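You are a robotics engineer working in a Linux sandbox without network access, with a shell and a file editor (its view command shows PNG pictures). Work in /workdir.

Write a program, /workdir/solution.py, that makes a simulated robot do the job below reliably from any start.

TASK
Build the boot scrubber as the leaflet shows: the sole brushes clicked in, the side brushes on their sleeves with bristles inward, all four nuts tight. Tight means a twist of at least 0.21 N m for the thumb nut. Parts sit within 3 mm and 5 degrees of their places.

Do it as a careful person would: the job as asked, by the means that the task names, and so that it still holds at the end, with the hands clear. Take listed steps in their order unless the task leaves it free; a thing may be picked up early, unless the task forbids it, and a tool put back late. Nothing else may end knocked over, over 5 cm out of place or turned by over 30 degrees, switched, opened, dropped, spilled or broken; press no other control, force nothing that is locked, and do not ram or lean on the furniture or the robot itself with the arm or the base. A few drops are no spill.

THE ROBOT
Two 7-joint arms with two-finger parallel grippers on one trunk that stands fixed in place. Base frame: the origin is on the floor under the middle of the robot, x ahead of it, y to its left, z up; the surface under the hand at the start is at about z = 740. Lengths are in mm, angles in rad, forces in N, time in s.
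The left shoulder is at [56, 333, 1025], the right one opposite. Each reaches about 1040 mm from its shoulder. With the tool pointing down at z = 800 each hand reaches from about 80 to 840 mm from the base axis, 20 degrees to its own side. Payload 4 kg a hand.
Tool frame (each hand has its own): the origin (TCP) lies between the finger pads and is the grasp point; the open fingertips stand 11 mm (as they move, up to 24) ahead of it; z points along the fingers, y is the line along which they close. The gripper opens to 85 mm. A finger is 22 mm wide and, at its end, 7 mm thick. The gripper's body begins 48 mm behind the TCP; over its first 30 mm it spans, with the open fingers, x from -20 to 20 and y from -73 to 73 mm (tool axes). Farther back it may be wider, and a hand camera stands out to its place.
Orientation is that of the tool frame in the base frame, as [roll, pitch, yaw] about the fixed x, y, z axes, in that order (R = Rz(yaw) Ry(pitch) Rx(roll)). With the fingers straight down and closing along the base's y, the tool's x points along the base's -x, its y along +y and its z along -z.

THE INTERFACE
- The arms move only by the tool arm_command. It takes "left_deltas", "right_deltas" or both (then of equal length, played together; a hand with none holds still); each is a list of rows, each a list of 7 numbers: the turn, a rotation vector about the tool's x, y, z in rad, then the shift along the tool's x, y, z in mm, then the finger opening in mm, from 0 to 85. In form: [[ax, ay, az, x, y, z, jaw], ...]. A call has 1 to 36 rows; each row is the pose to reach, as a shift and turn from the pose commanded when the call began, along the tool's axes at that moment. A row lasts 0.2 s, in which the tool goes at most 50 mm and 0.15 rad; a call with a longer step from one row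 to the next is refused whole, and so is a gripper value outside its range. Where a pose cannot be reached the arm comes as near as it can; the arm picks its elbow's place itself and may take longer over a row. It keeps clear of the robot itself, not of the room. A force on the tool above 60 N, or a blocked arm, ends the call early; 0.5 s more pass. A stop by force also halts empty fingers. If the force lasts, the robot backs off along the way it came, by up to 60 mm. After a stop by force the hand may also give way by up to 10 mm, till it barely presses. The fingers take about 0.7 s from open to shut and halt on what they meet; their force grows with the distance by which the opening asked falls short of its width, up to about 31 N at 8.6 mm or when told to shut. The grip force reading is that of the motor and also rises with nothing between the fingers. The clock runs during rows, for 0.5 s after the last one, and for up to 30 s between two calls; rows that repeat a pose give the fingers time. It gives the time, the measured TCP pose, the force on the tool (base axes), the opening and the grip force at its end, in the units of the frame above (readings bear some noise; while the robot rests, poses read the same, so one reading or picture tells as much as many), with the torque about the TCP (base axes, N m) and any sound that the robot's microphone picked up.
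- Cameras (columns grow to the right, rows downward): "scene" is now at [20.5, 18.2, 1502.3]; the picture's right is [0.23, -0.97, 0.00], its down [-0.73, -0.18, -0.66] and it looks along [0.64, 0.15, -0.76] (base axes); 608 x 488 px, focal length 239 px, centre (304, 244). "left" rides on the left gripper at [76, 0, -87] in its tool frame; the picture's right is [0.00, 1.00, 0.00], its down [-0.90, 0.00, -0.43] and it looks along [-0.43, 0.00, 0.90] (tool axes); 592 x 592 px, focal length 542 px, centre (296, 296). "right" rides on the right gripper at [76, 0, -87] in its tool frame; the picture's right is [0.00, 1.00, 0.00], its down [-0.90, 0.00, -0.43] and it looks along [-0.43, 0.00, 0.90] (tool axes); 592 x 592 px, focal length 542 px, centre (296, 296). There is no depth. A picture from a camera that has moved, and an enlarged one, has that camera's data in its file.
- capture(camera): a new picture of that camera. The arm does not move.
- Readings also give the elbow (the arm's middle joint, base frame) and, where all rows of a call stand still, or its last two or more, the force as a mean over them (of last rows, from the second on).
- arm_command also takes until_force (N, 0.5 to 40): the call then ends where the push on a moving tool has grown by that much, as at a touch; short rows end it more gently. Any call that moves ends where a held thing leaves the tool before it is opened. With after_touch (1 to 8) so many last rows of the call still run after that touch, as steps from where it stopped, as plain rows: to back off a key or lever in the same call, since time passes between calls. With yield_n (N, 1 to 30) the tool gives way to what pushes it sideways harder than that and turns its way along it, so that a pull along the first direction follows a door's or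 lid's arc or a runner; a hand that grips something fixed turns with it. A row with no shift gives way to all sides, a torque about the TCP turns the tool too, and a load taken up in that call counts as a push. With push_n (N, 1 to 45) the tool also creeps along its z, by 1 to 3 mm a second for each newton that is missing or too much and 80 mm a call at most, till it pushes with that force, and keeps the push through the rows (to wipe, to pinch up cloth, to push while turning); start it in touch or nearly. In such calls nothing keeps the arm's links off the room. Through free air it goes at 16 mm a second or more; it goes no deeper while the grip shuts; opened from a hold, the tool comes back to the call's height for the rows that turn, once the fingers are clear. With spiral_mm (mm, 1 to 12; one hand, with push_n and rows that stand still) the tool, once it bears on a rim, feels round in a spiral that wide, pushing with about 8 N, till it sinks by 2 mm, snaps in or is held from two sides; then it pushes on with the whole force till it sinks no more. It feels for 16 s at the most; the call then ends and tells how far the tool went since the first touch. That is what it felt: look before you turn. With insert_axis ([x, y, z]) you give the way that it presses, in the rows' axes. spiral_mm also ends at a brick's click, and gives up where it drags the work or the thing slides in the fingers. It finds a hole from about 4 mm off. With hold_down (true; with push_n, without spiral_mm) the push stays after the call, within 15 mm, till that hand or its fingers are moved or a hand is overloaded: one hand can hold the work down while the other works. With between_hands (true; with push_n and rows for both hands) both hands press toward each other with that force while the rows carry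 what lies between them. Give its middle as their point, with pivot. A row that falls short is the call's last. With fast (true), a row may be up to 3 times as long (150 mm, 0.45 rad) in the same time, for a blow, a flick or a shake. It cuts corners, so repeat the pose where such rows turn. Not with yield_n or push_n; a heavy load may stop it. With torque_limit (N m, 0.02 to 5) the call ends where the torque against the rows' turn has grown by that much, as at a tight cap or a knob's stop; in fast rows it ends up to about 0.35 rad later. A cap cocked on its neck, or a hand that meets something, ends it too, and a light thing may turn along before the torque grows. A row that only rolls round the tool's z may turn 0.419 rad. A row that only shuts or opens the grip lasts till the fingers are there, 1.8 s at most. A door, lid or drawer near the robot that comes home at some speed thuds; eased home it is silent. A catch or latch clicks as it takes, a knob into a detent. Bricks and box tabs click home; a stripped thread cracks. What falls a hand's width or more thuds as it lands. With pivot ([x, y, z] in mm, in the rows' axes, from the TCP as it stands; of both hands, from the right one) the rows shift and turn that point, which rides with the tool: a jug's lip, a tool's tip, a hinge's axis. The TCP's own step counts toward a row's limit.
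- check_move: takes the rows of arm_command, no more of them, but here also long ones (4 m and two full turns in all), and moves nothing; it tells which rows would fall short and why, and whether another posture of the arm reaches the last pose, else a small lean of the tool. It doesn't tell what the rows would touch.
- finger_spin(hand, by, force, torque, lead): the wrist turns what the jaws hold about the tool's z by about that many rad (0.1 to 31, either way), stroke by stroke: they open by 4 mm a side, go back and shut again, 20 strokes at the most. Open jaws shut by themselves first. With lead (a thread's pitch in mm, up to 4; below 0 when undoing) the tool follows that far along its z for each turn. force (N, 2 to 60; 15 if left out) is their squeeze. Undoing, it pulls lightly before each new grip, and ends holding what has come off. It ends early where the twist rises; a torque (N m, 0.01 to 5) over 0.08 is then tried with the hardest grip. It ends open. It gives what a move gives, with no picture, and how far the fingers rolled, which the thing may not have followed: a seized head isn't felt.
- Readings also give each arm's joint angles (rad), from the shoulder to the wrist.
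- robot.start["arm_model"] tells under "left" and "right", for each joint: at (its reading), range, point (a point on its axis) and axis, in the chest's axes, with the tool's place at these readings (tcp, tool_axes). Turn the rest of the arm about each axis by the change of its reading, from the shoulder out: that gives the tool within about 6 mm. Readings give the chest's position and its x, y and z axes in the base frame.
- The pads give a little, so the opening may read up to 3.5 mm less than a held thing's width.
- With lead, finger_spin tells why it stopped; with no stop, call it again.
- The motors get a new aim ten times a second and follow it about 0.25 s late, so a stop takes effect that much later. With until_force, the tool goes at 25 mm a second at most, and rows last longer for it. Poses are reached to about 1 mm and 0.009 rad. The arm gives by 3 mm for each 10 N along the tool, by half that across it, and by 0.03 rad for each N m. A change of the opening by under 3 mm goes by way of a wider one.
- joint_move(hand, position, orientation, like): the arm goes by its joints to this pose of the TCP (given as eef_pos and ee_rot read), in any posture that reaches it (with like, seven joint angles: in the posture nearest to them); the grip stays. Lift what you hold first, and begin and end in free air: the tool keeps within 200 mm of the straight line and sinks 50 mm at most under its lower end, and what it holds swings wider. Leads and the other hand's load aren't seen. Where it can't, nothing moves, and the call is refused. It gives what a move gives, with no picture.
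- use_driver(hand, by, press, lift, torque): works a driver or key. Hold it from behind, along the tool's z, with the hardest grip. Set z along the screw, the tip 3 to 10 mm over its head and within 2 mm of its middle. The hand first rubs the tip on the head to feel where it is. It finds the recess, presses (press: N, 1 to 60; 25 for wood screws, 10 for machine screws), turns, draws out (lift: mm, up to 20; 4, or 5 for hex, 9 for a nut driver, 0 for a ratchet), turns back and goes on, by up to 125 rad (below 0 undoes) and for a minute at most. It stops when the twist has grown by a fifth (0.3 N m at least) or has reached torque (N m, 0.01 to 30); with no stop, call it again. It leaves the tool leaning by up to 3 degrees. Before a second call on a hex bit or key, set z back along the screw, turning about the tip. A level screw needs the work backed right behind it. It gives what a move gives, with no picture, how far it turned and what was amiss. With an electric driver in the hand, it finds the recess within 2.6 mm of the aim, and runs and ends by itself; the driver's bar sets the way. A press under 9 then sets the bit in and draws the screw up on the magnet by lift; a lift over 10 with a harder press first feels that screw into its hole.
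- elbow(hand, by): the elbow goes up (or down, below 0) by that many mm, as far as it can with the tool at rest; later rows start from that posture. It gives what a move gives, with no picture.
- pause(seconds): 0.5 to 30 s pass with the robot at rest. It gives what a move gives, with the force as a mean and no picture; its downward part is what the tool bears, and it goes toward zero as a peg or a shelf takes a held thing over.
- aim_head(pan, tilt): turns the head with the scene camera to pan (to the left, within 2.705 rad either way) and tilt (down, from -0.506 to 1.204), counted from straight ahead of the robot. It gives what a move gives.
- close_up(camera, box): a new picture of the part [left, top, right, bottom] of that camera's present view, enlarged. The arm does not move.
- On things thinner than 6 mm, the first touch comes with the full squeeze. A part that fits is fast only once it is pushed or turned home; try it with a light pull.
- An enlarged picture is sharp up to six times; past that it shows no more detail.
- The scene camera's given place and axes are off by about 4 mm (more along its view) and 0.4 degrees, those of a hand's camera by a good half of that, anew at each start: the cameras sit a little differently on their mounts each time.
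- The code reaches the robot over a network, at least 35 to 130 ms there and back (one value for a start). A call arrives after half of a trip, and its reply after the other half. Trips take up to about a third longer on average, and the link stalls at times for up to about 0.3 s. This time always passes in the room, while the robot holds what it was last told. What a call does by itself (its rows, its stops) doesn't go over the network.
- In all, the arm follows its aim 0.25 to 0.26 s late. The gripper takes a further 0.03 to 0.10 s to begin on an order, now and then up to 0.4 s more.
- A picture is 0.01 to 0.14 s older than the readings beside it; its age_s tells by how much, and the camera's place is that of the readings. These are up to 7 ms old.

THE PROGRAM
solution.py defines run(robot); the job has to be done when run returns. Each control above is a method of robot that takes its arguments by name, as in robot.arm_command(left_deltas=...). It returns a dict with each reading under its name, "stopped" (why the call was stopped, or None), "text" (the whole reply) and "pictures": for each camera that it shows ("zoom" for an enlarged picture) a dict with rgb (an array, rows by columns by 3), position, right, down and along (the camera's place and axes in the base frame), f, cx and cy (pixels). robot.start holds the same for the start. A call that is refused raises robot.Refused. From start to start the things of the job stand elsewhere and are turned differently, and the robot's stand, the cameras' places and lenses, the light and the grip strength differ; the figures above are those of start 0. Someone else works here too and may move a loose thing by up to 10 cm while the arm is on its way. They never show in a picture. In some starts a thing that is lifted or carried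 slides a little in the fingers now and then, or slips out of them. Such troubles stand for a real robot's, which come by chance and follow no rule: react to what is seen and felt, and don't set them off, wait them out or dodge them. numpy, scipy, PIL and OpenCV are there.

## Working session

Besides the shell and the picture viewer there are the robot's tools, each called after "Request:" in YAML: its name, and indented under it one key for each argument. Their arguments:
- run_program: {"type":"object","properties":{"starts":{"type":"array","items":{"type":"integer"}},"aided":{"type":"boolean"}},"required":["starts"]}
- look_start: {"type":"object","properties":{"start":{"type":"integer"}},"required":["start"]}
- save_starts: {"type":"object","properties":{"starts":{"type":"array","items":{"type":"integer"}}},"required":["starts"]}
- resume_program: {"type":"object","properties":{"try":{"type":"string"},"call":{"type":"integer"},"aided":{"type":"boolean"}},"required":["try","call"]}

Start 0 reads:
clock: 0.0
left_eef_pos: [428.0, 335.2, 1061.6]
left_ee_rot: [-3.141, 0.002, -3.14]
left_contact_force: [0.0, 0.3, 0.7]
left_torque: [0.01, 0.0, -0.02]
left_width: 85.3
left_finger_force: 0.1
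left_joint angles: [-0.979, 0.565, -1.555, 1.621, 0.565, 1.518, 2.534]
left_elbow: [173.1, 517.5, 1383.8]
right_eef_pos: [374.4, -36.5, 1049.0]
right_ee_rot: [3.142, 0.0, -3.141]
right_contact_force: [-0.4, -0.4, 0.6]
right_torque: [0.02, 0.0, -0.03]
right_width: 85.1
right_finger_force: 0.1
right_joint angles: [0.639, 0.304, -0.152, 1.489, 0.045, 1.351, 2.349]
right_elbow: [164.5, -260.0, 1428.3]
chest position: [-0.0, -0.0, 1024.9]
chest axes: [[1.0, 0.0004, 0.0], [-0.0004, 1.0, 0.0], [0.0, 0.0, 1.0]]
head pan, tilt: [0.234, 0.857]
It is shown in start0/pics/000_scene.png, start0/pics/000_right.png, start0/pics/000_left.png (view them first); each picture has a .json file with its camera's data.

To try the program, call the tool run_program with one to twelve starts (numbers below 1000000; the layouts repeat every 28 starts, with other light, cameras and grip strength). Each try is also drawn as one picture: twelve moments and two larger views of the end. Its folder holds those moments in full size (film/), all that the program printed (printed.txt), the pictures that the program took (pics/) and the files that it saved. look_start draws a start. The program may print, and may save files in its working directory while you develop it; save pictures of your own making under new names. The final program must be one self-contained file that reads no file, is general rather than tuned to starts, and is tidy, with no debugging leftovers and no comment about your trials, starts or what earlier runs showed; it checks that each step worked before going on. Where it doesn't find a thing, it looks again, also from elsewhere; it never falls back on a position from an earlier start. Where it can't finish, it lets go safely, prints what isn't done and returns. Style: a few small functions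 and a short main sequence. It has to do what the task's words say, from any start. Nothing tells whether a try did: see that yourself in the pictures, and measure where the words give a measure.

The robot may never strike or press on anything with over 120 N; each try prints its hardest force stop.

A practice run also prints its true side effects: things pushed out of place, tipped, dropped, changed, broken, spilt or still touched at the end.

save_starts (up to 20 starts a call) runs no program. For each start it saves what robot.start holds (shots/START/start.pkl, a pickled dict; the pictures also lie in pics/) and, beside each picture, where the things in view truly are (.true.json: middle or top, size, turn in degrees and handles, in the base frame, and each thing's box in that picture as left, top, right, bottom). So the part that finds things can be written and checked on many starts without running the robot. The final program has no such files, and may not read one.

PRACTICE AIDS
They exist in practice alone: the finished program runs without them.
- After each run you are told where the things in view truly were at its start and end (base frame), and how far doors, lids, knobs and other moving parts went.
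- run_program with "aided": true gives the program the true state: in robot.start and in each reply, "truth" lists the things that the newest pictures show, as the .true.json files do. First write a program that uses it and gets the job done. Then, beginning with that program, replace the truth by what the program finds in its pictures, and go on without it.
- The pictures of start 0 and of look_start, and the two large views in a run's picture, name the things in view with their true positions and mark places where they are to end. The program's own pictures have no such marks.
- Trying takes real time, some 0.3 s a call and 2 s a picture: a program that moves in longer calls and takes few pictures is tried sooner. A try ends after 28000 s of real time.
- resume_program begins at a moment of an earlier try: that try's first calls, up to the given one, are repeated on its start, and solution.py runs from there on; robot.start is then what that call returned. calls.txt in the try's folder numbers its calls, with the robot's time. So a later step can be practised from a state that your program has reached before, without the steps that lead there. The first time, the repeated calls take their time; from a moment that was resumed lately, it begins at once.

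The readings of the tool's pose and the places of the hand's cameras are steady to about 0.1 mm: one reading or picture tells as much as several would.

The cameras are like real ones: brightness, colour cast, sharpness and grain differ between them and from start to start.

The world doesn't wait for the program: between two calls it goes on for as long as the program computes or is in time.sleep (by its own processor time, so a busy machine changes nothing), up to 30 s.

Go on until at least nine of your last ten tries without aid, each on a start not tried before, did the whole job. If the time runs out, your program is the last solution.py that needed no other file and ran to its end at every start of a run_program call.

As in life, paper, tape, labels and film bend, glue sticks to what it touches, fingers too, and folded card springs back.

```bash
cd /workdir; ls -laR . | head -50; cat start0/pics/*.json; nproc; free -g; python3 -V
```

```text
.:
total 16
drwxr-xr-x  4 agent agent 4096 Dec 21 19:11 .
drwxr-xr-x 22 root  root  4096 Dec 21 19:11 ..
drwxr-xr-x  2 agent agent 4096 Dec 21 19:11 pics
drwxr-xr-x  3 agent agent 4096 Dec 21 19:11 start0

./pics:
total 8
drwxr-xr-x 2 agent agent 4096 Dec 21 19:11 .
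drwxr-xr-x 4 agent agent 4096 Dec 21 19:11 ..

./start0:
total 12
drwxr-xr-x 3 agent agent 4096 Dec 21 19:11 .
drwxr-xr-x 4 agent agent 4096 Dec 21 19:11 ..
drwxr-xr-x 2 agent agent 4096 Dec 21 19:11 pics

./start0/pics:
total 1264
drwxr-xr-x 2 agent agent   4096 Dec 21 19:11 .
drwxr-xr-x 3 agent agent   4096 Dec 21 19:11 ..
-rw-r--r-- 1 agent agent    192 Jan  1  1970 000_left.json
-rw-r--r-- 1 agent agent 422800 Jan  1  1970 000_left.png
-rw-r--r-- 1 agent agent    193 Jan  1  1970 000_right.json
-rw-r--r-- 1 agent agent 409209 Jan  1  1970 000_right.png
-rw-r--r-- 1 agent agent    194 Jan  1  1970 000_scene.json
-rw-r--r-- 1 agent agent 435350 Jan  1  1970 000_scene.png
{"position": [352.3, 335.1, 1149.5], "right": [-0.002, 1.0, 0.0004], "down": [0.9023, 0.0016, 0.4311], "along": [0.4311, 0.0013, -0.9023], "f": 541.6, "cx": 296.0, "cy": 296.0, "age_s": 0.071}{"position": [299.3, -35.6, 1135.6], "right": [-0.0013, 1.0, 0.0008], "down": [0.9029, 0.0008, 0.4301], "along": [0.4301, 0.0013, -0.9029], "f": 541.6, "cx": 296.0, "cy": 296.0, "age_s": 0.095}{"position": [20.5, 18.2, 1502.3], "right": [0.2326, -0.9726, 0.0], "down": [-0.7347, -0.1757, -0.6553], "along": [0.6373, 0.1524, -0.7554], "f": 239.3, "cx": 304.0, "cy": 244.0, "age_s": 0.087}2
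               total        used        free      shared  buff/cache   available
Mem:               3           0           3           0           0           3
Swap:              0           0           0
Python 3.13.15
```

View /workdir/start0/pics/000_scene.png

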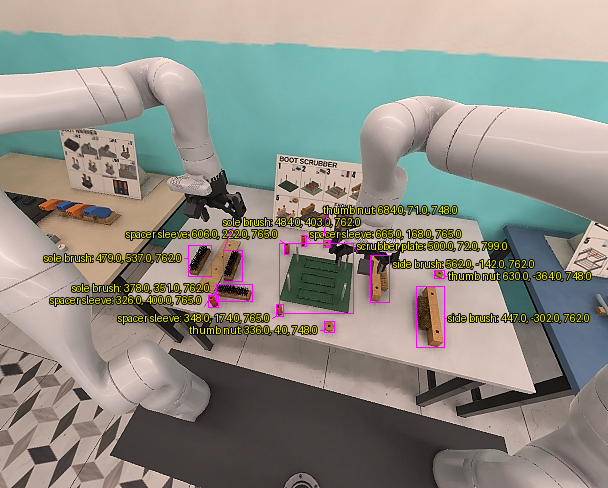

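View /workdir/start0/pics/000_right.png

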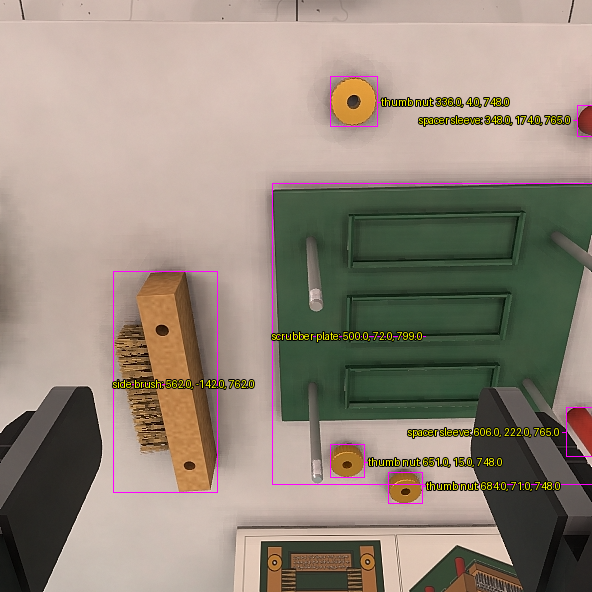

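View /workdir/start0/pics/000_left.png

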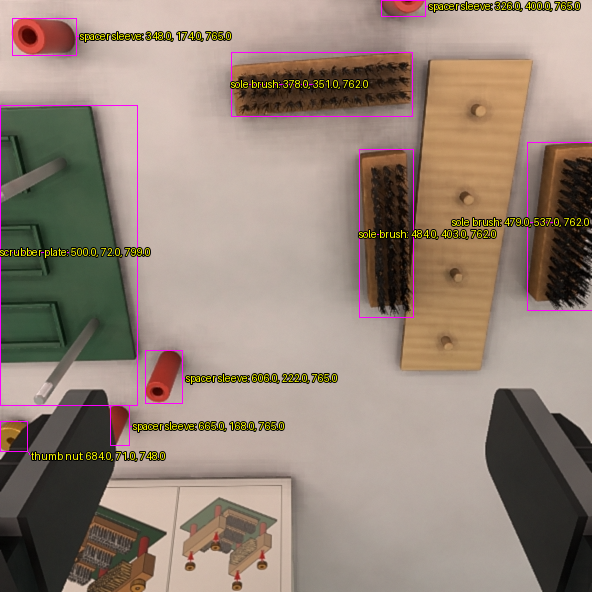

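Request:
save_starts:
  starts: [0,1,2,3,4,5,6,7,8,9,10,11,12,13]

```text
shots/0: start.pkl, pics/000_scene.true.json, pics/000_right.true.json, pics/000_left.true.json
shots/1: start.pkl, pics/000_scene.true.json, pics/000_right.true.json, pics/000_left.true.json
shots/2: start.pkl, pics/000_scene.true.json, pics/000_right.true.json, pics/000_left.true.json
shots/3: start.pkl, pics/000_scene.true.json, pics/000_right.true.json, pics/000_left.true.json
shots/4: start.pkl, pics/000_scene.true.json, pics/000_right.true.json, pics/000_left.true.json
shots/5: start.pkl, pics/000_scene.true.json, pics/000_right.true.json, pics/000_left.true.json
shots/6: start.pkl, pics/000_scene.true.json, pics/000_right.true.json, pics/000_left.true.json
shots/7: start.pkl, pics/000_scene.true.json, pics/000_right.true.json, pics/000_left.true.json
shots/8: start.pkl, pics/000_scene.true.json, pics/000_right.true.json, pics/000_left.true.json
shots/9: start.pkl, pics/000_scene.true.json, pics/000_right.true.json, pics/000_left.true.json
shots/10: start.pkl, pics/000_scene.true.json, pics/000_right.true.json, pics/000_left.true.json
shots/11: start.pkl, pics/000_scene.true.json, pics/000_right.true.json, pics/000_left.true.json
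shots/12: start.pkl, pics/000_scene.true.json, pics/000_right.true.json, pics/000_left.true.json
shots/13: start.pkl, pics/000_scene.true.json, pics/000_right.true.json, pics/000_left.true.json
```

Request:
look_start:
  start: 1

```text
clock: 0.0
left_eef_pos: [426.7, 171.4, 1080.5]
left_ee_rot: [3.141, 0.0, 3.142]
left_contact_force: [0.2, -0.6, -0.2]
left_torque: [-0.03, -0.04, 0.01]
left_width: 85.2
left_finger_force: 0.0
left_joint angles: [-0.335, 0.382, -1.077, 1.482, 0.337, 1.477, 2.398]
left_elbow: [198.1, 390.1, 1416.3]
right_eef_pos: [485.5, -244.4, 1057.7]
right_ee_rot: [-3.141, 0.002, -3.141]
right_contact_force: [0.4, -0.3, -0.3]
right_torque: [0.0, -0.01, -0.02]
right_width: 85.2
right_finger_force: 0.1
right_joint angles: [-0.496, 0.525, -1.147, 1.435, 0.478, 1.482, 2.503]
right_elbow: [236.7, -438.2, 1394.7]
chest position: [0.1, -0.1, 1024.9]
chest axes: [[1.0, 0.0004, 0.0], [-0.0004, 1.0, 0.0], [0.0, 0.0, 1.0]]
head pan, tilt: [-0.183, 0.929]
pictures: runs/002_start1/pics/000_scene.png, runs/002_start1/pics/000_right.png, runs/002_start1/pics/000_left.png
```

Request:
save_starts:
  starts: [14,15,16,17,18,19,20,21,22,23,24,25,26,27]

```text
shots/14: start.pkl, pics/000_scene.true.json, pics/000_right.true.json, pics/000_left.true.json
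shots/15: start.pkl, pics/000_scene.true.json, pics/000_right.true.json, pics/000_left.true.json
shots/16: start.pkl, pics/000_scene.true.json, pics/000_right.true.json, pics/000_left.true.json
shots/17: start.pkl, pics/000_scene.true.json, pics/000_right.true.json, pics/000_left.true.json
shots/18: start.pkl, pics/000_scene.true.json, pics/000_right.true.json, pics/000_left.true.json
shots/19: start.pkl, pics/000_scene.true.json, pics/000_right.true.json, pics/000_left.true.json
shots/20: start.pkl, pics/000_scene.true.json, pics/000_right.true.json, pics/000_left.true.json
shots/21: start.pkl, pics/000_scene.true.json, pics/000_right.true.json, pics/000_left.true.json
shots/22: start.pkl, pics/000_scene.true.json, pics/000_right.true.json, pics/000_left.true.json
shots/23: start.pkl, pics/000_scene.true.json, pics/000_right.true.json, pics/000_left.true.json
shots/24: start.pkl, pics/000_scene.true.json, pics/000_right.true.json, pics/000_left.true.json
shots/25: start.pkl, pics/000_scene.true.json, pics/000_right.true.json, pics/000_left.true.json
shots/26: start.pkl, pics/000_scene.true.json, pics/000_right.true.json, pics/000_left.true.json
shots/27: start.pkl, pics/000_scene.true.json, pics/000_right.true.json, pics/000_left.true.json
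```

```bash
cd /workdir; ls -R shots/0 runs; cat shots/0/pics/000_scene.true.json; echo; python3 -c "
import pickle
s=pickle.load(open('shots/0/start.pkl','rb'))
for k,v in s.items():
    if k=='pictures':
        for c,p in v.items(): print(c,{a:(b.shape if a=='rgb' else b) for a,b in p.items()})
    else: print(k,':',v)
"
```

```text
runs:
002_start1

runs/002_start1:
pics

runs/002_start1/pics:
000_left.json
000_left.png
000_right.json
000_right.png
000_scene.json
000_scene.png

shots/0:
pics
start.pkl

shots/0/pics:
000_left.json
000_left.png
000_left.true.json
000_right.json
000_right.png
000_right.true.json
000_scene.json
000_scene.png
000_scene.true.json
{"time_s": 0.0, "things": [{"name": "scrubber plate", "centre": [500.0, 72.0, 799.0], "size": [240.0, 210.0, 119.0], "yaw": -88.0, "tilt": 0, "foot_top_z": [740.0, 859.0], "box": [279, 243, 353, 313]}, {"name": "side brush", "centre": [562.0, -142.0, 762.0], "size": [190.0, 56.0, 44.0], "yaw": -176.0, "tilt": 0, "foot_top_z": [740.0, 784.0], "box": [370, 255, 389, 302]}, {"name": "side brush", "centre": [447.0, -302.0, 762.0], "size": [190.0, 56.0, 44.0], "yaw": 0.0, "tilt": 0, "foot_top_z": [740.0, 784.0], "box": [416, 286, 444, 347]}, {"name": "spacer sleeve", "centre": [348.0, 174.0, 765.0], "size": [20.0, 19.0, 50.0], "yaw": 147.0, "tilt": 0, "foot_top_z": [740.0, 790.0], "box": [276, 304, 283, 316]}, {"name": "spacer sleeve", "centre": [665.0, 168.0, 765.0], "size": [20.0, 19.0, 50.0], "yaw": 142.0, "tilt": 0, "foot_top_z": [740.0, 790.0], "box": [301, 235, 306, 246]}, {"name": "spacer sleeve", "centre": [326.0, 400.0, 765.0], "size": [20.0, 19.0, 50.0], "yaw": 125.0, "tilt": 0, "foot_top_z": [740.0, 790.0], "box": [208, 295, 218, 307]}, {"name": "spacer sleeve", "centre": [606.0, 222.0, 765.0], "size": [20.0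, 19.0, 50.0], "yaw": 77.0, "tilt": 0, "foot_top_z": [740.0, 790.0], "box": [284, 243, 289, 254]}, {"name": "sole brush", "centre": [378.0, 351.0, 762.0], "size": [120.0, 32.0, 45.0], "yaw": 94.0, "tilt": 0, "foot_top_z": [740.0, 785.0], "box": [216, 284, 252, 301]}, {"name": "sole brush", "centre": [484.0, 403.0, 762.0], "size": [120.0, 32.0, 45.0], "yaw": -174.0, "tilt": 0, "foot_top_z": [740.0, 785.0], "box": [223, 250, 242, 281]}, {"name": "sole brush", "centre": [479.0, 537.0, 762.0], "size": [120.0, 32.0, 45.0], "yaw": 4.0, "tilt": 0, "foot_top_z": [740.0, 785.0], "box": [188, 245, 211, 276]}, {"name": "thumb nut", "centre": [336.0, 4.0, 748.0], "size": [30.0, 29.0, 16.0], "yaw": 37.0, "tilt": 0, "foot_top_z": [740.0, 756.0], "box": [324, 321, 334, 332]}, {"name": "thumb nut", "centre": [684.0, 71.0, 748.0], "size": [30.0, 29.0, 16.0], "yaw": -142.0, "tilt": 0, "foot_top_z": [740.0, 756.0], "box": [323, 240, 330, 247]}, {"name": "thumb nut", "centre": [630.0, -364.0, 748.0], "size": [30.0, 29.0, 16.0], "yaw": 35.0, "tilt": 0, "foot_top_z": [740.0, 756.0], "box": [434, 270, 444, 278]}, {"name": "thumb nut", "centre": [651.0, 15.0, 748.0], "size": [30.0, 29.0, 16.0], "yaw": -16.0, "tilt": 0, "foot_top_z": [740.0, 756.0]}]}
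stopped : None
text : clock: 0.0
left_eef_pos: [428.0, 335.2, 1061.6]
left_ee_rot: [-3.141, 0.002, -3.14]
left_contact_force: [0.0, 0.3, 0.7]
left_torque: [0.01, 0.0, -0.02]
left_width: 85.3
left_finger_force: 0.1
left_joint angles: [-0.979, 0.565, -1.555, 1.621, 0.565, 1.518, 2.534]
left_elbow: [173.1, 517.5, 1383.8]
right_eef_pos: [374.4, -36.5, 1049.0]
right_ee_rot: [3.142, 0.0, -3.141]
right_contact_force: [-0.4, -0.4, 0.6]
right_torque: [0.02, 0.0, -0.03]
right_width: 85.1
right_finger_force: 0.1
right_joint angles: [0.639, 0.304, -0.152, 1.489, 0.045, 1.351, 2.349]
right_elbow: [164.5, -260.0, 1428.3]
chest position: [-0.0, -0.0, 1024.9]
chest axes: [[1.0, 0.0004, 0.0], [-0.0004, 1.0, 0.0], [0.0, 0.0, 1.0]]
head pan, tilt: [0.234, 0.857]
clock : 0.0
left_eef_pos : [428.0, 335.2, 1061.6]
left_ee_rot : [-3.141, 0.002, -3.14]
left_contact_force : [0.0, 0.3, 0.7]
left_torque : [0.01, 0.0, -0.02]
left_width : 85.3
left_finger_force : 0.1
left_joint angles : [-0.979, 0.565, -1.555, 1.621, 0.565, 1.518, 2.534]
left_elbow : [173.1, 517.5, 1383.8]
right_eef_pos : [374.4, -36.5, 1049.0]
right_ee_rot : [3.142, 0.0, -3.141]
right_contact_force : [-0.4, -0.4, 0.6]
right_torque : [0.02, 0.0, -0.03]
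right_width : 85.1
right_finger_force : 0.1
right_joint angles : [0.639, 0.304, -0.152, 1.489, 0.045, 1.351, 2.349]
right_elbow : [164.5, -260.0, 1428.3]
chest position : [-0.0, -0.0, 1024.9]
chest axes : [[1.0, 0.0004, 0.0], [-0.0004, 1.0, 0.0], [0.0, 0.0, 1.0]]
head pan, tilt : [0.234, 0.857]
scene {'position': array([  20.5,   18.2, 1502.3]), 'right': array([ 0.2326, -0.9726,  0.    ]), 'down': array([-0.7347, -0.1757, -0.6553]), 'along': array([ 0.6373,  0.1524, -0.7554]), 'f': 239.3, 'cx': 304.0, 'cy': 244.0, 'age_s': 0.087, 'rgb': (488, 608, 3)}
right {'position': array([ 299.3,  -35.6, 1135.6]), 'right': array([-1.3e-03,  1.0e+00,  8.0e-04]), 'down': array([9.029e-01, 8.000e-04, 4.301e-01]), 'along': array([ 0.4301,  0.0013, -0.9029]), 'f': 541.6, 'cx': 296.0, 'cy': 296.0, 'age_s': 0.095, 'rgb': (592, 592, 3)}
left {'position': array([ 352.3,  335.1, 1149.5]), 'right': array([-2.e-03,  1.e+00,  4.e-04]), 'down': array([0.9023, 0.0016, 0.4311]), 'along': array([ 0.4311,  0.0013, -0.9023]), 'f': 541.6, 'cx': 296.0, 'cy': 296.0, 'age_s': 0.071, 'rgb': (592, 592, 3)}
arm_model : {'left': {'at': [-0.97843, 0.56479, -1.55579, 1.62106, 0.56601, 1.51896, 2.53352], 'range': [[-3.05433, 3.05433], [-2.19911, 2.19911], [-3.05433, 3.05433], [0.03491, 2.53073], [-3.05433, 3.05433], [-2.04204, 2.04204], [-3.05433, 3.05433]], 'point': [[60.0, 330.0, -128.4], [55.5, 333.0, 0.0], [113.1, 430.0, 177.7], [173.1, 518.9, 358.8], [341.1, 395.6, 351.7], [428.0, 335.2, 346.4], [428.1, 335.0, 178.9]], 'axis': [[0.0, 0.0, -1.0], [-0.8296, 0.5584, 0.0], [0.2988, 0.444, 0.8447], [0.4592, 0.7091, -0.5351], [0.8205, -0.5695, -0.0505], [0.5702, 0.8215, 0.0005], [0.0014, -0.0004, -1.0]], 'slides': [False, False, False, False, False, False, False], 'tcp': [428.3, 334.9, 36.9], 'tool_axes': [[-1.0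, -0.0012, -0.0014], [-0.0012, 1.0, -0.0004], [0.0014, -0.0004, -1.0]]}, 'right': {'at': [0.63809, 0.30404, -0.15115, 1.48929, 0.04625, 1.35158, 2.34956], 'range': [[-3.05433, 3.05433], [-2.19911, 2.19911], [-3.05433, 3.05433], [0.03491, 2.53073], [-3.05433, 3.05433], [-2.04204, 2.04204], [-3.05433, 3.05433]], 'point': [[60.0, -330.0, -128.4], [63.2, -334.3, 0.0], [117.6, -301.9, 200.7], [163.7, -259.9, 401.7], [302.0, -110.5, 356.7], [374.5, -36.8, 333.7], [374.4, -36.6, 166.3]], 'axis': [[0.0, 0.0, 1.0], [-0.5957, 0.8032, 0.0], [-0.2405, -0.1783, -0.9541], [-0.7043, 0.7085, 0.0451], [-0.6853, -0.695, 0.2174], [-0.7121, 0.7021, 0.0], [-0.0001, 0.0, 1.0]], 'slides': [False, False, False, False, False, False, False], 'tcp': [374.4, -36.6, 24.2], 'tool_axes': [[-1.0, -0.0004, -0.0001], [-0.0004, 1.0, 0.0], [0.0001, 0.0, -1.0]]}}
```

View /workdir/runs/002_start1/pics/000_scene.png

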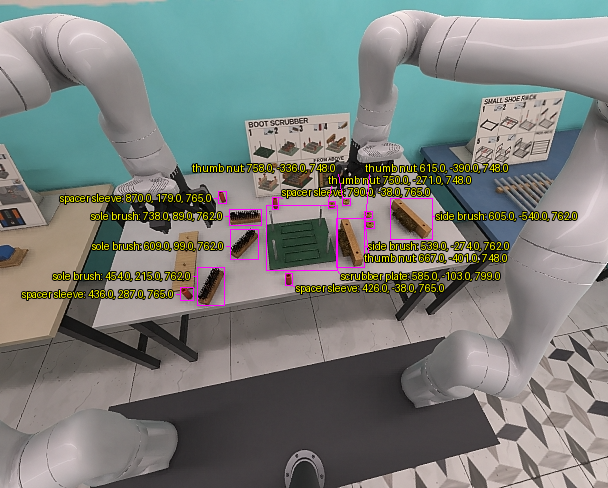

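```bash
cd /workdir; cat > tab.py <<'E'
import json,pickle,numpy as np
for s in range(28):
    th={}
    for c in ['scene','left','right']:
        for t in json.load(open(f'shots/{s}/pics/000_{c}.true.json'))['things']:
            th[(t['name'],tuple(t['centre']))]=t
    st=pickle.load(open(f'shots/{s}/start.pkl','rb'))
    print('---',s, st['left_eef_pos'],st['right_eef_pos'],st['head pan, tilt'], st['pictures']['scene']['f'],st['pictures']['left']['f'],st['pictures']['right']['f'])
    by={}
    for (n,c),t in th.items(): by.setdefault(n,[]).append(t)
    for n,l in by.items():
        print('  ',n,l[0]['size'],l[0]['foot_top_z'],' '.join(f"({t['centre'][0]:.0f},{t['centre'][1]:.0f}"+(f",{t['yaw']:.0f}" if 'brush' in n or 'plate' in n else '')+(f" tilt{t['tilt']}" if t['tilt'] else '')+")" for t in l))
E
python3 tab.py
cat > solution.py <<'E'
import numpy as np
def run(robot):
    r=robot.joint_move(hand='right',position=[350,-450,1100],orientation=[np.pi,0,np.pi])
    print(r['text'])
    r=robot.joint_move(hand='left',position=[350,550,1100],orientation=[np.pi,0,np.pi])
    print(r['text'])
    r=robot.capture(camera='scene')
    print(r['text'])
    r=robot.close_up(camera='scene',box=[270,145,390,245])
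    print(r['text'], {k:v for k,v in r['pictures']['zoom'].items() if k!='rgb'}, r['pictures']['zoom']['rgb'].shape)
    r=robot.close_up(camera='scene',box=[260,220,380,340])
    r=robot.close_up(camera='scene',box=[170,220,290,340])
    r=robot.close_up(camera='scene',box=[350,230,470,350])
    r=robot.joint_move(hand='right',position=[500,70,950],orientation=[np.pi,-0.8,np.pi])
    print(r['text'])
    r=robot.capture(camera='right')
    r=robot.joint_move(hand='right',position=[500,70,950],orientation=[np.pi,0.8,np.pi])
    print(r['text'])
    r=robot.capture(camera='right')
E
```

```text
--- 0 [428.0, 335.2, 1061.6] [374.4, -36.5, 1049.0] [0.234, 0.857] 239.3 541.6 541.6
   scrubber plate [240.0, 210.0, 119.0] [740.0, 859.0] (500,72,-88)
   side brush [190.0, 56.0, 44.0] [740.0, 784.0] (562,-142,-176) (447,-302,0)
   spacer sleeve [20.0, 19.0, 50.0] [740.0, 790.0] (348,174) (665,168) (326,400) (606,222)
   sole brush [120.0, 32.0, 45.0] [740.0, 785.0] (378,351,94) (484,403,-174) (479,537,4)
   thumb nut [30.0, 29.0, 16.0] [740.0, 756.0] (336,4) (684,71) (630,-364) (651,15)
--- 1 [426.7, 171.4, 1080.5] [485.5, -244.4, 1057.7] [-0.183, 0.929] 249.7 541.6 541.6
   scrubber plate [240.0, 210.0, 119.0] [740.0, 859.0] (585,-103,-92)
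   side brush [190.0, 56.0, 44.0] [740.0, 784.0] (539,-274,-1) (605,-540,16)
   spacer sleeve [20.0, 19.0, 50.0] [740.0, 790.0] (436,287) (426,-38) (790,-38) (870,179)
   sole brush [120.0, 32.0, 45.0] [740.0, 785.0] (738,89,-93) (609,99,-43) (454,215,156)
   thumb nut [30.0, 29.0, 16.0] [740.0, 756.0] (750,-271) (667,-401) (615,-390) (758,-336)
--- 2 [532.1, 110.1, 992.5] [449.3, -306.2, 1054.7] [-0.08, 0.963] 247.3 541.6 541.6
   scrubber plate [240.0, 210.0, 119.0] [740.0, 859.0] (436,-158,95)
   side brush [190.0, 56.0, 44.0] [740.0, 784.0] (674,-198,-82) (792,-395,112)
   spacer sleeve [20.0, 19.0, 50.0] [740.0, 790.0] (469,23) (408,136) (567,176) (706,125)
   sole brush [120.0, 32.0, 45.0] [740.0, 785.0] (338,192,105) (478,123,93) (638,23,86)
   thumb nut [30.0, 29.0, 16.0] [740.0, 756.0] (593,-212) (416,-398) (411,-455) (524,-345)
   leaflet [420.0, 193.0, 265.0] [740.0, 1005.0] (848,-41)
--- 3 [510.3, 187.5, 1038.5] [512.9, -180.2, 1030.9] [-0.098, 0.92] 279.5 541.6 541.6
   scrubber plate [240.0, 210.0, 119.0] [740.0, 859.0] (613,-58,107)
   side brush [190.0, 56.0, 44.0] [740.0, 784.0] (444,-276,21) (585,-467,-45)
   spacer sleeve [20.0, 19.0, 50.0] [740.0, 790.0] (410,9) (459,388) (729,136) (631,120)
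   sole brush [120.0, 32.0, 45.0] [740.0, 785.0] (473,168,-157) (819,196,-96) (573,207,-96)
   thumb nut [30.0, 29.0, 16.0] [740.0, 756.0] (653,-283) (823,-368) (626,-347) (400,-414)
   leaflet [420.0, 193.0, 265.0] [740.0, 1005.0] (907,-109)
--- 4 [461.0, 287.8, 1016.0] [530.3, -118.6, 1025.9] [-0.016, 0.857] 285.9 541.6 541.6
   scrubber plate [240.0, 210.0, 119.0] [740.0, 859.0] (688,15,-116)
   side brush [190.0, 56.0, 44.0] [740.0, 784.0] (562,-215,-19) (578,-434,-165)
   spacer sleeve [20.0, 19.0, 50.0] [740.0, 790.0] (619,453) (708,265) (753,218) (547,459)
   sole brush [120.0, 32.0, 45.0] [740.0, 785.0] (617,233,174) (908,209,-171) (491,-19,101)
   thumb nut [30.0, 29.0, 16.0] [740.0, 756.0] (868,-288) (787,-262) (753,-511) (729,-371)
--- 5 [450.5, 393.1, 1038.4] [455.3, -62.4, 1026.0] [0.141, 0.874] 252.7 541.6 541.6
   scrubber plate [240.0, 210.0, 119.0] [740.0, 859.0] (582,107,-7)
   side brush [190.0, 56.0, 44.0] [740.0, 784.0] (786,-133,-84) (579,-249,-158)
   spacer sleeve [20.0, 19.0, 50.0] [740.0, 790.0] (445,550) (750,291) (601,535) (664,267)
   sole brush [120.0, 32.0, 45.0] [740.0, 785.0] (575,332,-60) (783,378,-2) (683,556,114)
   thumb nut [30.0, 29.0, 16.0] [740.0, 756.0] (629,-375) (580,-53) (554,-384) (608,-152)
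--- 6 [488.7, 392.7, 1036.0] [536.8, -83.8, 1012.2] [0.216, 0.927] 278.7 541.6 541.6
   scrubber plate [240.0, 210.0, 119.0] [740.0, 859.0] (609,89,-9)
   side brush [190.0, 56.0, 44.0] [740.0, 784.0] (568,-111,9) (488,-254,-180)
   spacer sleeve [20.0, 19.0, 50.0] [740.0, 790.0] (599,391) (700,478) (596,536) (436,470)
   sole brush [120.0, 32.0, 45.0] [740.0, 785.0] (466,324,-56) (547,289,-90) (670,305,-144)
   thumb nut [30.0, 29.0, 16.0] [740.0, 756.0] (645,-252) (394,-117) (734,-200) (626,-312)
   leaflet [420.0, 193.0, 265.0] [740.0, 1005.0] (891,47)
--- 7 [483.8, 247.8, 1046.3] [454.3, -69.5, 1051.9] [0.113, 1.047] 307.7 541.6 541.6
   scrubber plate [240.0, 210.0, 119.0] [740.0, 859.0] (498,-30,-90)
   side brush [190.0, 56.0, 44.0] [740.0, 784.0] (406,-201,178) (457,-305,-168)
   spacer sleeve [20.0, 19.0, 50.0] [740.0, 790.0] (576,156) (624,223) (320,31) (328,314)
   sole brush [120.0, 32.0, 45.0] [740.0, 785.0] (466,507,-72) (325,165,-87) (690,344,71)
   thumb nut [30.0, 29.0, 16.0] [740.0, 756.0] (708,-75) (660,-251) (595,-277) (375,-414)
--- 8 [469.4, 274.2, 1027.4] [436.7, -144.1, 1075.2] [-0.171, 0.904] 249.9 541.6 541.6
   scrubber plate [240.0, 210.0, 119.0] [740.0, 859.0] (560,-138,-175)
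   side brush [190.0, 56.0, 44.0] [740.0, 784.0] (548,-479,-17) (783,-276,109)
   spacer sleeve [20.0, 19.0, 50.0] [748.0, 798.0] (589,340) (659,142) (477,234) (654,196)
   sole brush [120.0, 32.0, 45.0] [740.0, 785.0] (529,152,-174) (771,25,-140) (755,364,-39)
   thumb nut [30.0, 29.0, 16.0] [740.0, 756.0] (595,-301) (742,-473) (760,-69) (485,-305)
--- 9 [447.9, 396.8, 1112.1] [368.9, -73.3, 1141.3] [0.038, 1.056] 298.7 541.6 541.6
   scrubber plate [240.0, 210.0, 119.0] [740.0, 859.0] (530,34,-94)
   side brush [190.0, 56.0, 44.0] [740.0, 784.0] (734,-480,-176) (500,-417,135)
   spacer sleeve [20.0, 19.0, 50.0] [740.0, 790.0] (625,203) (554,263) (626,269) (595,412)
   sole brush [120.0, 32.0, 45.0] [740.0, 785.0] (366,29,-101) (515,561,11) (462,250,134)
   thumb nut [30.0, 29.0, 16.0] [740.0, 756.0] (682,-107) (430,-189) (703,17) (521,-264)
--- 10 [442.4, 316.0, 1068.7] [447.6, -105.2, 1053.5] [0.099, 0.923] 248.7 541.6 541.6
   scrubber plate [240.0, 210.0, 119.0] [740.0, 859.0] (548,70,-90)
   side brush [190.0, 56.0, 44.0] [740.0, 784.0] (559,-167,11) (610,-416,-68)
   spacer sleeve [20.0, 19.0, 50.0] [740.0, 790.0] (427,307) (522,325) (696,586) (508,226)
   sole brush [120.0, 32.0, 45.0] [740.0, 785.0] (514,569,-6) (709,295,53) (825,387,116)
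   thumb nut [30.0, 29.0, 16.0] [740.0, 756.0] (757,-266) (735,-146) (467,-275) (403,-378)
--- 11 [491.3, 232.2, 1045.4] [476.5, -261.6, 1071.8] [-0.182, 0.785] 292.2 541.6 541.6
   scrubber plate [240.0, 210.0, 119.0] [740.0, 859.0] (593,-144,95)
   side brush [190.0, 56.0, 44.0] [740.0, 784.0] (762,-93,-93) (523,-519,52)
   spacer sleeve [20.0, 19.0, 50.0] [740.0, 790.0] (480,26) (777,204) (621,37) (457,192)
   sole brush [120.0, 32.0, 45.0] [740.0, 785.0] (649,146,49) (536,160,71) (572,320,-3)
   thumb nut [30.0, 29.0, 16.0] [740.0, 756.0] (428,-230) (554,-360) (458,-310) (897,-475)
--- 12 [458.7, 291.6, 1052.3] [500.9, -211.3, 1037.4] [0.072, 0.831] 253.1 541.6 541.6
   scrubber plate [240.0, 210.0, 119.0] [740.0, 859.0] (625,22,-110)
   side brush [190.0, 56.0, 44.0] [740.0, 784.0] (406,-170,-97) (532,-381,-95)
   spacer sleeve [20.0, 19.0, 50.0] [740.0, 790.0] (407,111) (586,345) (387,495) (454,212)
   sole brush [120.0, 32.0, 45.0] [740.0, 785.0] (396,300,-133) (690,438,96) (705,272,104)
   thumb nut [30.0, 29.0, 16.0] [740.0, 756.0] (751,-178) (439,-358) (767,-314) (653,-260)
--- 13 [466.1, 455.0, 1082.6] [536.9, -81.9, 1013.7] [0.101, 0.944] 236.2 541.6 541.6
   scrubber plate [240.0, 210.0, 119.0] [740.0, 859.0] (487,53,-92)
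   side brush [190.0, 56.0, 44.0] [740.0, 784.0] (492,-150,171) (519,-352,70)
   spacer sleeve [20.0, 19.0, 50.0] [740.0, 790.0] (456,395) (483,525 tilt90) (701,364) (381,523)
   sole brush [120.0, 32.0, 45.0] [740.0, 785.0] (467,293,-117) (664,301,-174) (693,110,-54)
   thumb nut [30.0, 29.0, 16.0] [740.0, 756.0] (729,-205) (740,-126) (734,-63) (646,-117)
   leaflet [420.0, 193.0, 265.0] [740.0, 1005.0] (907,92)
--- 14 [509.3, 189.6, 983.1] [485.6, -244.3, 1041.7] [-0.094, 0.866] 297.5 541.6 541.6
   scrubber plate [240.0, 210.0, 119.0] [740.0, 859.0] (493,-87,-20)
   side brush [190.0, 56.0, 44.0] [740.0, 784.0] (544,-275,-3) (498,-423,-92)
   spacer sleeve [20.0, 19.0, 50.0] [740.0, 790.0] (754,219) (444,224) (454,157) (869,187)
   sole brush [120.0, 32.0, 45.0] [740.0, 785.0] (505,385,157) (516,189,75) (713,77,128)
   thumb nut [30.0, 29.0, 16.0] [740.0, 756.0] (703,-95) (601,-432) (708,-300) (799,-375)
--- 15 [424.9, 339.3, 1125.6] [449.6, -96.3, 1062.9] [0.061, 0.909] 267.2 541.6 541.6
   scrubber plate [240.0, 210.0, 119.0] [740.0, 859.0] (611,36,-91)
   side brush [190.0, 56.0, 44.0] [740.0, 784.0] (534,-165,5) (777,-395,104)
   spacer sleeve [20.0, 19.0, 50.0] [740.0, 790.0] (465,488) (455,312) (522,500) (627,505)
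   sole brush [120.0, 32.0, 45.0] [740.0, 785.0] (695,211,-164) (553,245,73) (440,150,-83)
   thumb nut [30.0, 29.0, 16.0] [740.0, 756.0] (821,-233) (739,-130) (554,-345) (748,-251)
--- 16 [518.3, 163.4, 1001.8] [496.0, -222.5, 1033.1] [-0.059, 0.906] 237.0 541.6 541.6
   scrubber plate [240.0, 210.0, 119.0] [740.0, 859.0] (501,-111,114)
   side brush [190.0, 56.0, 44.0] [740.0, 784.0] (547,-356,-9) (467,-456,-180)
   spacer sleeve [20.0, 19.0, 50.0] [740.0, 790.0] (714,33) (407,93) (616,80) (405,184)
   sole brush [120.0, 32.0, 45.0] [740.0, 785.0] (510,148,104) (733,-45,-14) (499,387,-123)
   thumb nut [30.0, 29.0, 16.0] [740.0, 756.0] (576,-536) (730,-177) (681,-289)
--- 17 [373.6, 268.7, 1143.7] [359.9, -109.6, 1143.8] [0.047, 1.037] 251.2 541.6 541.6
   scrubber plate [240.0, 210.0, 119.0] [740.0, 859.0] (548,20,-90)
   side brush [190.0, 56.0, 44.0] [740.0, 784.0] (526,-193,-169) (546,-305,177)
   spacer sleeve [20.0, 19.0, 50.0] [740.0, 790.0] (393,44) (554,521) (711,349) (515,557)
   sole brush [120.0, 32.0, 45.0] [740.0, 785.0] (462,241,36) (660,259,-15) (833,372,168)
   thumb nut [30.0, 29.0, 16.0] [740.0, 756.0] (470,-441) (677,-431) (547,-442) (551,-387)
--- 18 [530.4, 295.3, 1041.8] [422.8, -180.4, 1075.2] [-0.164, 0.951] 280.9 541.6 541.6
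   scrubber plate [240.0, 210.0, 119.0] [740.0, 859.0] (548,-80,-90)
   side brush [190.0, 56.0, 44.0] [740.0, 784.0] (567,-324,-37) (499,-570,-168)
   spacer sleeve [20.0, 19.0, 50.0] [740.0, 790.0] (358,78) (392,240) (726,297) (508,374 tilt90)
   sole brush [120.0, 32.0, 45.0] [740.0, 785.0] (613,168,3) (393,-97,98) (834,268,-103)
   thumb nut [30.0, 29.0, 16.0] [740.0, 756.0] (655,-442) (741,-61) (561,-461) (724,-137)
--- 19 [489.4, 236.4, 1061.9] [477.7, -259.3, 1077.3] [-0.284, 0.913] 253.8 541.6 541.6
   scrubber plate [240.0, 210.0, 119.0] [740.0, 859.0] (643,-93,-87)
   side brush [190.0, 56.0, 44.0] [740.0, 784.0] (609,-310,-179) (563,-495,-96)
   spacer sleeve [20.0, 19.0, 50.0] [740.0, 790.0] (694,154) (817,-12) (481,194) (651,229)
   sole brush [120.0, 32.0, 45.0] [740.0, 785.0] (594,134,-136) (784,207,92) (469,50,-92)
   thumb nut [30.0, 29.0, 16.0] [740.0, 756.0] (724,-563) (809,-144) (747,-280) (768,-353)
--- 20 [426.4, 337.5, 1077.4] [530.2, -119.0, 991.7] [-0.077, 0.902] 230.4 541.6 541.6
   scrubber plate [240.0, 210.0, 119.0] [740.0, 859.0] (527,-45,-3)
   side brush [190.0, 56.0, 44.0] [740.0, 784.0] (507,-331,7) (514,-500,76)
   spacer sleeve [20.0, 19.0, 50.0] [748.0, 798.0] (591,307) (709,102) (458,402) (520,307)
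   sole brush [120.0, 32.0, 45.0] [740.0, 785.0] (474,186,126) (746,233,-82) (699,411,157)
   thumb nut [30.0, 29.0, 16.0] [740.0, 756.0] (846,-387) (758,-98) (707,-154) (747,-340)
   leaflet [420.0, 193.0, 265.0] [740.0, 1005.0] (912,-33)
--- 21 [436.1, 324.2, 1106.8] [361.3, -104.8, 1143.8] [0.051, 1.023] 263.6 541.6 541.6
   scrubber plate [240.0, 210.0, 119.0] [740.0, 859.0] (574,6,-92)
   side brush [190.0, 56.0, 44.0] [740.0, 784.0] (361,-140,85) (521,-359,12)
   spacer sleeve [20.0, 19.0, 50.0] [740.0, 790.0] (444,313) (446,477 tilt90) (496,216) (385,471)
   sole brush [120.0, 32.0, 45.0] [740.0, 785.0] (624,245,45) (408,159,-96) (753,-37,-81)
   thumb nut [30.0, 29.0, 16.0] [740.0, 756.0] (565,-163) (505,-156) (876,-252) (695,-166)
--- 22 [502.0, 208.4, 1026.3] [481.9, -251.5, 1059.7] [-0.04, 0.794] 249.9 541.6 541.6
   scrubber plate [240.0, 210.0, 119.0] [740.0, 859.0] (704,-24,176)
   side brush [190.0, 56.0, 44.0] [740.0, 784.0] (475,-108,116) (532,-363,166)
   spacer sleeve [20.0, 19.0, 50.0] [740.0, 790.0] (433,169) (560,141) (660,225) (631,147)
   sole brush [120.0, 32.0, 45.0] [740.0, 785.0] (792,412,-59) (509,238,65) (754,233,60)
   thumb nut [30.0, 29.0, 16.0] [740.0, 756.0] (489,68) (646,-221) (749,-518) (631,-451)
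--- 23 [489.6, 236.3, 1029.7] [439.5, -135.4, 1061.4] [-0.079, 0.956] 228.8 541.6 541.6
   scrubber plate [240.0, 210.0, 119.0] [740.0, 859.0] (555,-63,94)
   side brush [190.0, 56.0, 44.0] [740.0, 784.0] (517,-269,2) (473,-447,103)
   spacer sleeve [20.0, 19.0, 50.0] [740.0, 790.0] (513,112) (556,365) (404,-64) (673,111)
   sole brush [120.0, 32.0, 45.0] [740.0, 785.0] (591,170,-75) (703,224,-32) (381,298,106)
   thumb nut [30.0, 29.0, 16.0] [740.0, 756.0] (701,-435) (712,-275) (756,-99) (726,-335)
--- 24 [489.5, 235.9, 1001.6] [516.5, -168.7, 1041.8] [0.117, 0.965] 243.4 541.6 541.6
   scrubber plate [240.0, 210.0, 119.0] [740.0, 859.0] (599,-1,99)
   side brush [190.0, 56.0, 44.0] [740.0, 784.0] (371,-143,-110) (470,-304,-177)
   spacer sleeve [20.0, 19.0, 50.0] [740.0, 759.0] (378,479 tilt90) (526,172) (333,259) (614,224)
   sole brush [120.0, 32.0, 45.0] [740.0, 785.0] (476,505,143) (432,316,141) (370,165,-150)
   thumb nut [30.0, 29.0, 16.0] [740.0, 756.0] (344,51) (604,-186) (556,-393) (636,-348)
   leaflet [420.0, 193.0, 265.0] [740.0, 1005.0] (859,83)
--- 25 [503.0, 559.6, 1001.4] [537.9, -77.6, 993.4] [0.033, 0.941] 226.6 541.6 541.6
   scrubber plate [240.0, 210.0, 119.0] [740.0, 859.0] (628,67,-33)
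   side brush [190.0, 56.0, 44.0] [740.0, 784.0] (549,-155,-172) (455,-329,-68)
   spacer sleeve [20.0, 19.0, 50.0] [740.0, 790.0] (376,455) (542,329) (625,369) (428,540)
   sole brush [120.0, 32.0, 45.0] [740.0, 785.0] (420,292,87) (639,264,4) (767,422,-137)
   thumb nut [30.0, 29.0, 16.0] [740.0, 756.0] (567,-248) (751,-135) (667,-282) (707,-203)
   leaflet [420.0, 193.0, 265.0] [740.0, 1005.0] (918,13)
--- 26 [506.5, 196.8, 993.9] [436.7, -144.7, 1067.6] [-0.059, 0.887] 271.5 541.6 541.6
   scrubber plate [240.0, 210.0, 119.0] [740.0, 859.0] (707,-83,-169)
   side brush [190.0, 56.0, 44.0] [740.0, 784.0] (680,-276,0) (536,-437,125)
   spacer sleeve [20.0, 19.0, 50.0] [740.0, 790.0] (485,22) (611,458) (588,277) (481,346 tilt90)
   sole brush [120.0, 32.0, 45.0] [740.0, 785.0] (551,174,-117) (509,-85,58) (679,123,146)
   thumb nut [30.0, 29.0, 16.0] [740.0, 756.0] (744,-411) (855,-315) (652,-397)
--- 27 [460.6, 455.9, 1041.4] [373.9, -40.0, 1069.3] [0.021, 0.974] 315.4 541.6 541.6
   scrubber plate [240.0, 210.0, 119.0] [740.0, 859.0] (496,49,-5)
   side brush [190.0, 56.0, 44.0] [740.0, 784.0] (469,-187,93) (475,-392,30)
   spacer sleeve [20.0, 19.0, 50.0] [740.0, 790.0] (468,311) (322,463) (333,361) (478,228)
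   sole brush [120.0, 32.0, 45.0] [740.0, 785.0] (370,278,-13) (718,320,-178) (530,531,165)
   thumb nut [30.0, 29.0, 16.0] [740.0, 756.0] (734,113) (675,-21) (661,-239) (759,-375)
```

Request:
run_program:
  starts: [0]
  aided: true

```text
start 0: the program crashed; ended at 19 s after 8 calls; force stops 0; side effects: none; picture: runs/004_start0/film.png
truly, at the start (base frame, mm): scrubber plate middle [500.0, 72.0, 799.0], turned -88.0 degrees; side brush middle [562.0, -142.0, 762.0], turned -176.0 degrees; side brush middle [447.0, -302.0, 762.0], turned 0.0 degrees; spacer sleeve middle [348.0, 174.0, 765.0], turned 147.0 degrees; spacer sleeve middle [665.0, 168.0, 765.0], turned 142.0 degrees; spacer sleeve middle [326.0, 400.0, 765.0], turned 125.0 degrees; spacer sleeve middle [606.0, 222.0, 765.0], turned 77.0 degrees; sole brush middle [378.0, 351.0, 762.0], turned 94.0 degrees; sole brush middle [484.0, 403.0, 762.0], turned -174.0 degrees; sole brush middle [479.0, 537.0, 762.0], turned 4.0 degrees; thumb nut middle [336.0, 4.0, 748.0], turned 37.0 degrees; thumb nut middle [684.0, 71.0, 748.0], turned -142.0 degrees; thumb nut middle [630.0, -364.0, 748.0], turned 35.0 degrees; thumb nut middle [651.0, 15.0, 748.0], turned -16.0 degrees
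truly, at the end (base frame, mm): scrubber plate middle [500.0, 72.0, 799.0], turned -88.0 degrees; side brush middle [562.0, -142.0, 762.0], turned -176.0 degrees; side brush middle [447.0, -302.0, 762.0], turned 0.0 degrees; spacer sleeve middle [348.0, 174.0, 765.0], turned 147.0 degrees; spacer sleeve middle [665.0, 168.0, 765.0], turned 142.0 degrees; spacer sleeve middle [326.0, 400.0, 765.0], turned 125.0 degrees; spacer sleeve middle [606.0, 222.0, 765.0], turned 77.0 degrees; sole brush middle [378.0, 351.0, 762.0], turned 94.0 degrees; sole brush middle [484.0, 403.0, 762.0], turned -174.0 degrees; sole brush middle [479.0, 537.0, 762.0], turned 4.0 degrees; thumb nut middle [336.0, 4.0, 748.0], turned 37.0 degrees; thumb nut middle [684.0, 71.0, 748.0], turned -142.0 degrees; thumb nut middle [630.0, -364.0, 748.0], turned 35.0 degrees; thumb nut middle [651.0, 15.0, 748.0], turned -16.0 degrees
clock: 3.9
left_eef_pos: [428.1, 335.2, 1061.6]
left_ee_rot: [-3.141, 0.002, -3.14]
left_contact_force: [0.1, 0.3, 0.2]
left_torque: [-0.03, 0.03, 0.0]
left_width: 85.3
left_finger_force: 0.0
left_joint angles: [-0.979, 0.564, -1.557, 1.621, 0.565, 1.518, 2.534]
left_elbow: [173.1, 517.5, 1383.8]
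right_eef_pos: [350.0, -450.2, 1099.3]
right_ee_rot: [3.136, 0.0, 3.138]
right_contact_force: [-0.3, -0.6, 0.1]
right_torque: [0.0, 0.01, -0.01]
right_width: 85.1
right_finger_force: 0.1
right_joint angles: [1.674, -0.787, 1.054, 1.705, 0.686, 1.824, 2.56]
right_elbow: [99.3, -620.8, 1327.6]
chest position: [-0.0, -0.0, 1024.9]
chest axes: [[1.0, 0.0, 0.0], [0.0, 1.0, 0.0], [0.0, 0.0, 1.0]]
head pan, tilt: [0.234, 0.857]
clock: 18.8
left_eef_pos: [350.1, 549.8, 1100.2]
left_ee_rot: [-3.142, -0.001, 3.137]
left_contact_force: [0.0, 0.5, 0.0]
left_torque: [0.03, -0.01, 0.01]
left_width: 85.3
left_finger_force: 0.2
left_joint angles: [-0.106, 0.127, 0.635, 1.569, -0.075, 1.471, -2.391]
left_elbow: [115.1, 344.0, 1441.3]
right_eef_pos: [349.9, -450.2, 1099.6]
right_ee_rot: [3.138, 0.0, 3.138]
right_contact_force: [0.3, -0.6, -0.3]
right_torque: [-0.02, 0.03, 0.02]
right_width: 85.1
right_finger_force: 0.0
right_joint angles: [1.674, -0.785, 1.052, 1.707, 0.686, 1.822, 2.56]
right_elbow: [94.7, -621.3, 1325.7]
chest position: [-0.0, -0.0, 1024.9]
chest axes: [[1.0, 0.0, 0.0], [0.0, 1.0, 0.0], [0.0, 0.0, 1.0]]
head pan, tilt: [0.234, 0.857]
taken
4.88 times; it has an f, cx and cy of its own {'position': array([  20.5,   18.2, 1502.3]), 'right': array([ 0.2322, -0.9727,  0.    ]), 'down': array([-0.7347, -0.1754, -0.6553]), 'along': array([ 0.6374,  0.1522, -0.7554]), 'f': 1167.8, 'cx': 177.1, 'cy': 483.1, 'age_s': 0.079} (488, 608, 3)
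Traceback (most recent call last):
  File "solution.py", line 14, in run
    r=robot.joint_move(hand='right',position=[500,70,950],orientation=[np.pi,-0.8,np.pi])
Refused: it found no way there; nothing moved
```

```bash
cd /workdir; ls -R runs/004_start0; cat runs/004_start0/calls.txt
```

```text
runs/004_start0:
calls.txt
film
film.png
pics
printed.txt
solution.py

runs/004_start0/film:
00_0s.png
01_0s.png
02_19s.png
03_19s.png
04_19s.png
05_19s.png
06_19s.png
07_19s.png
08_19s.png
09_19s.png
10_19s.png
11_19s.png

runs/004_start0/pics:
000_left.json
000_left.png
000_right.json
000_right.png
000_scene.json
000_scene.png
004_scene.json
004_scene.png
005_zoom.json
005_zoom.png
006_zoom.json
006_zoom.png
007_zoom.json
007_zoom.png
008_zoom.json
008_zoom.png
1 3.9 s joint_move
2 18.8 s joint_move
3 18.9 s capture
4 19.0 s close_up
5 19.1 s close_up
6 19.2 s close_up
7 19.3 s close_up
```

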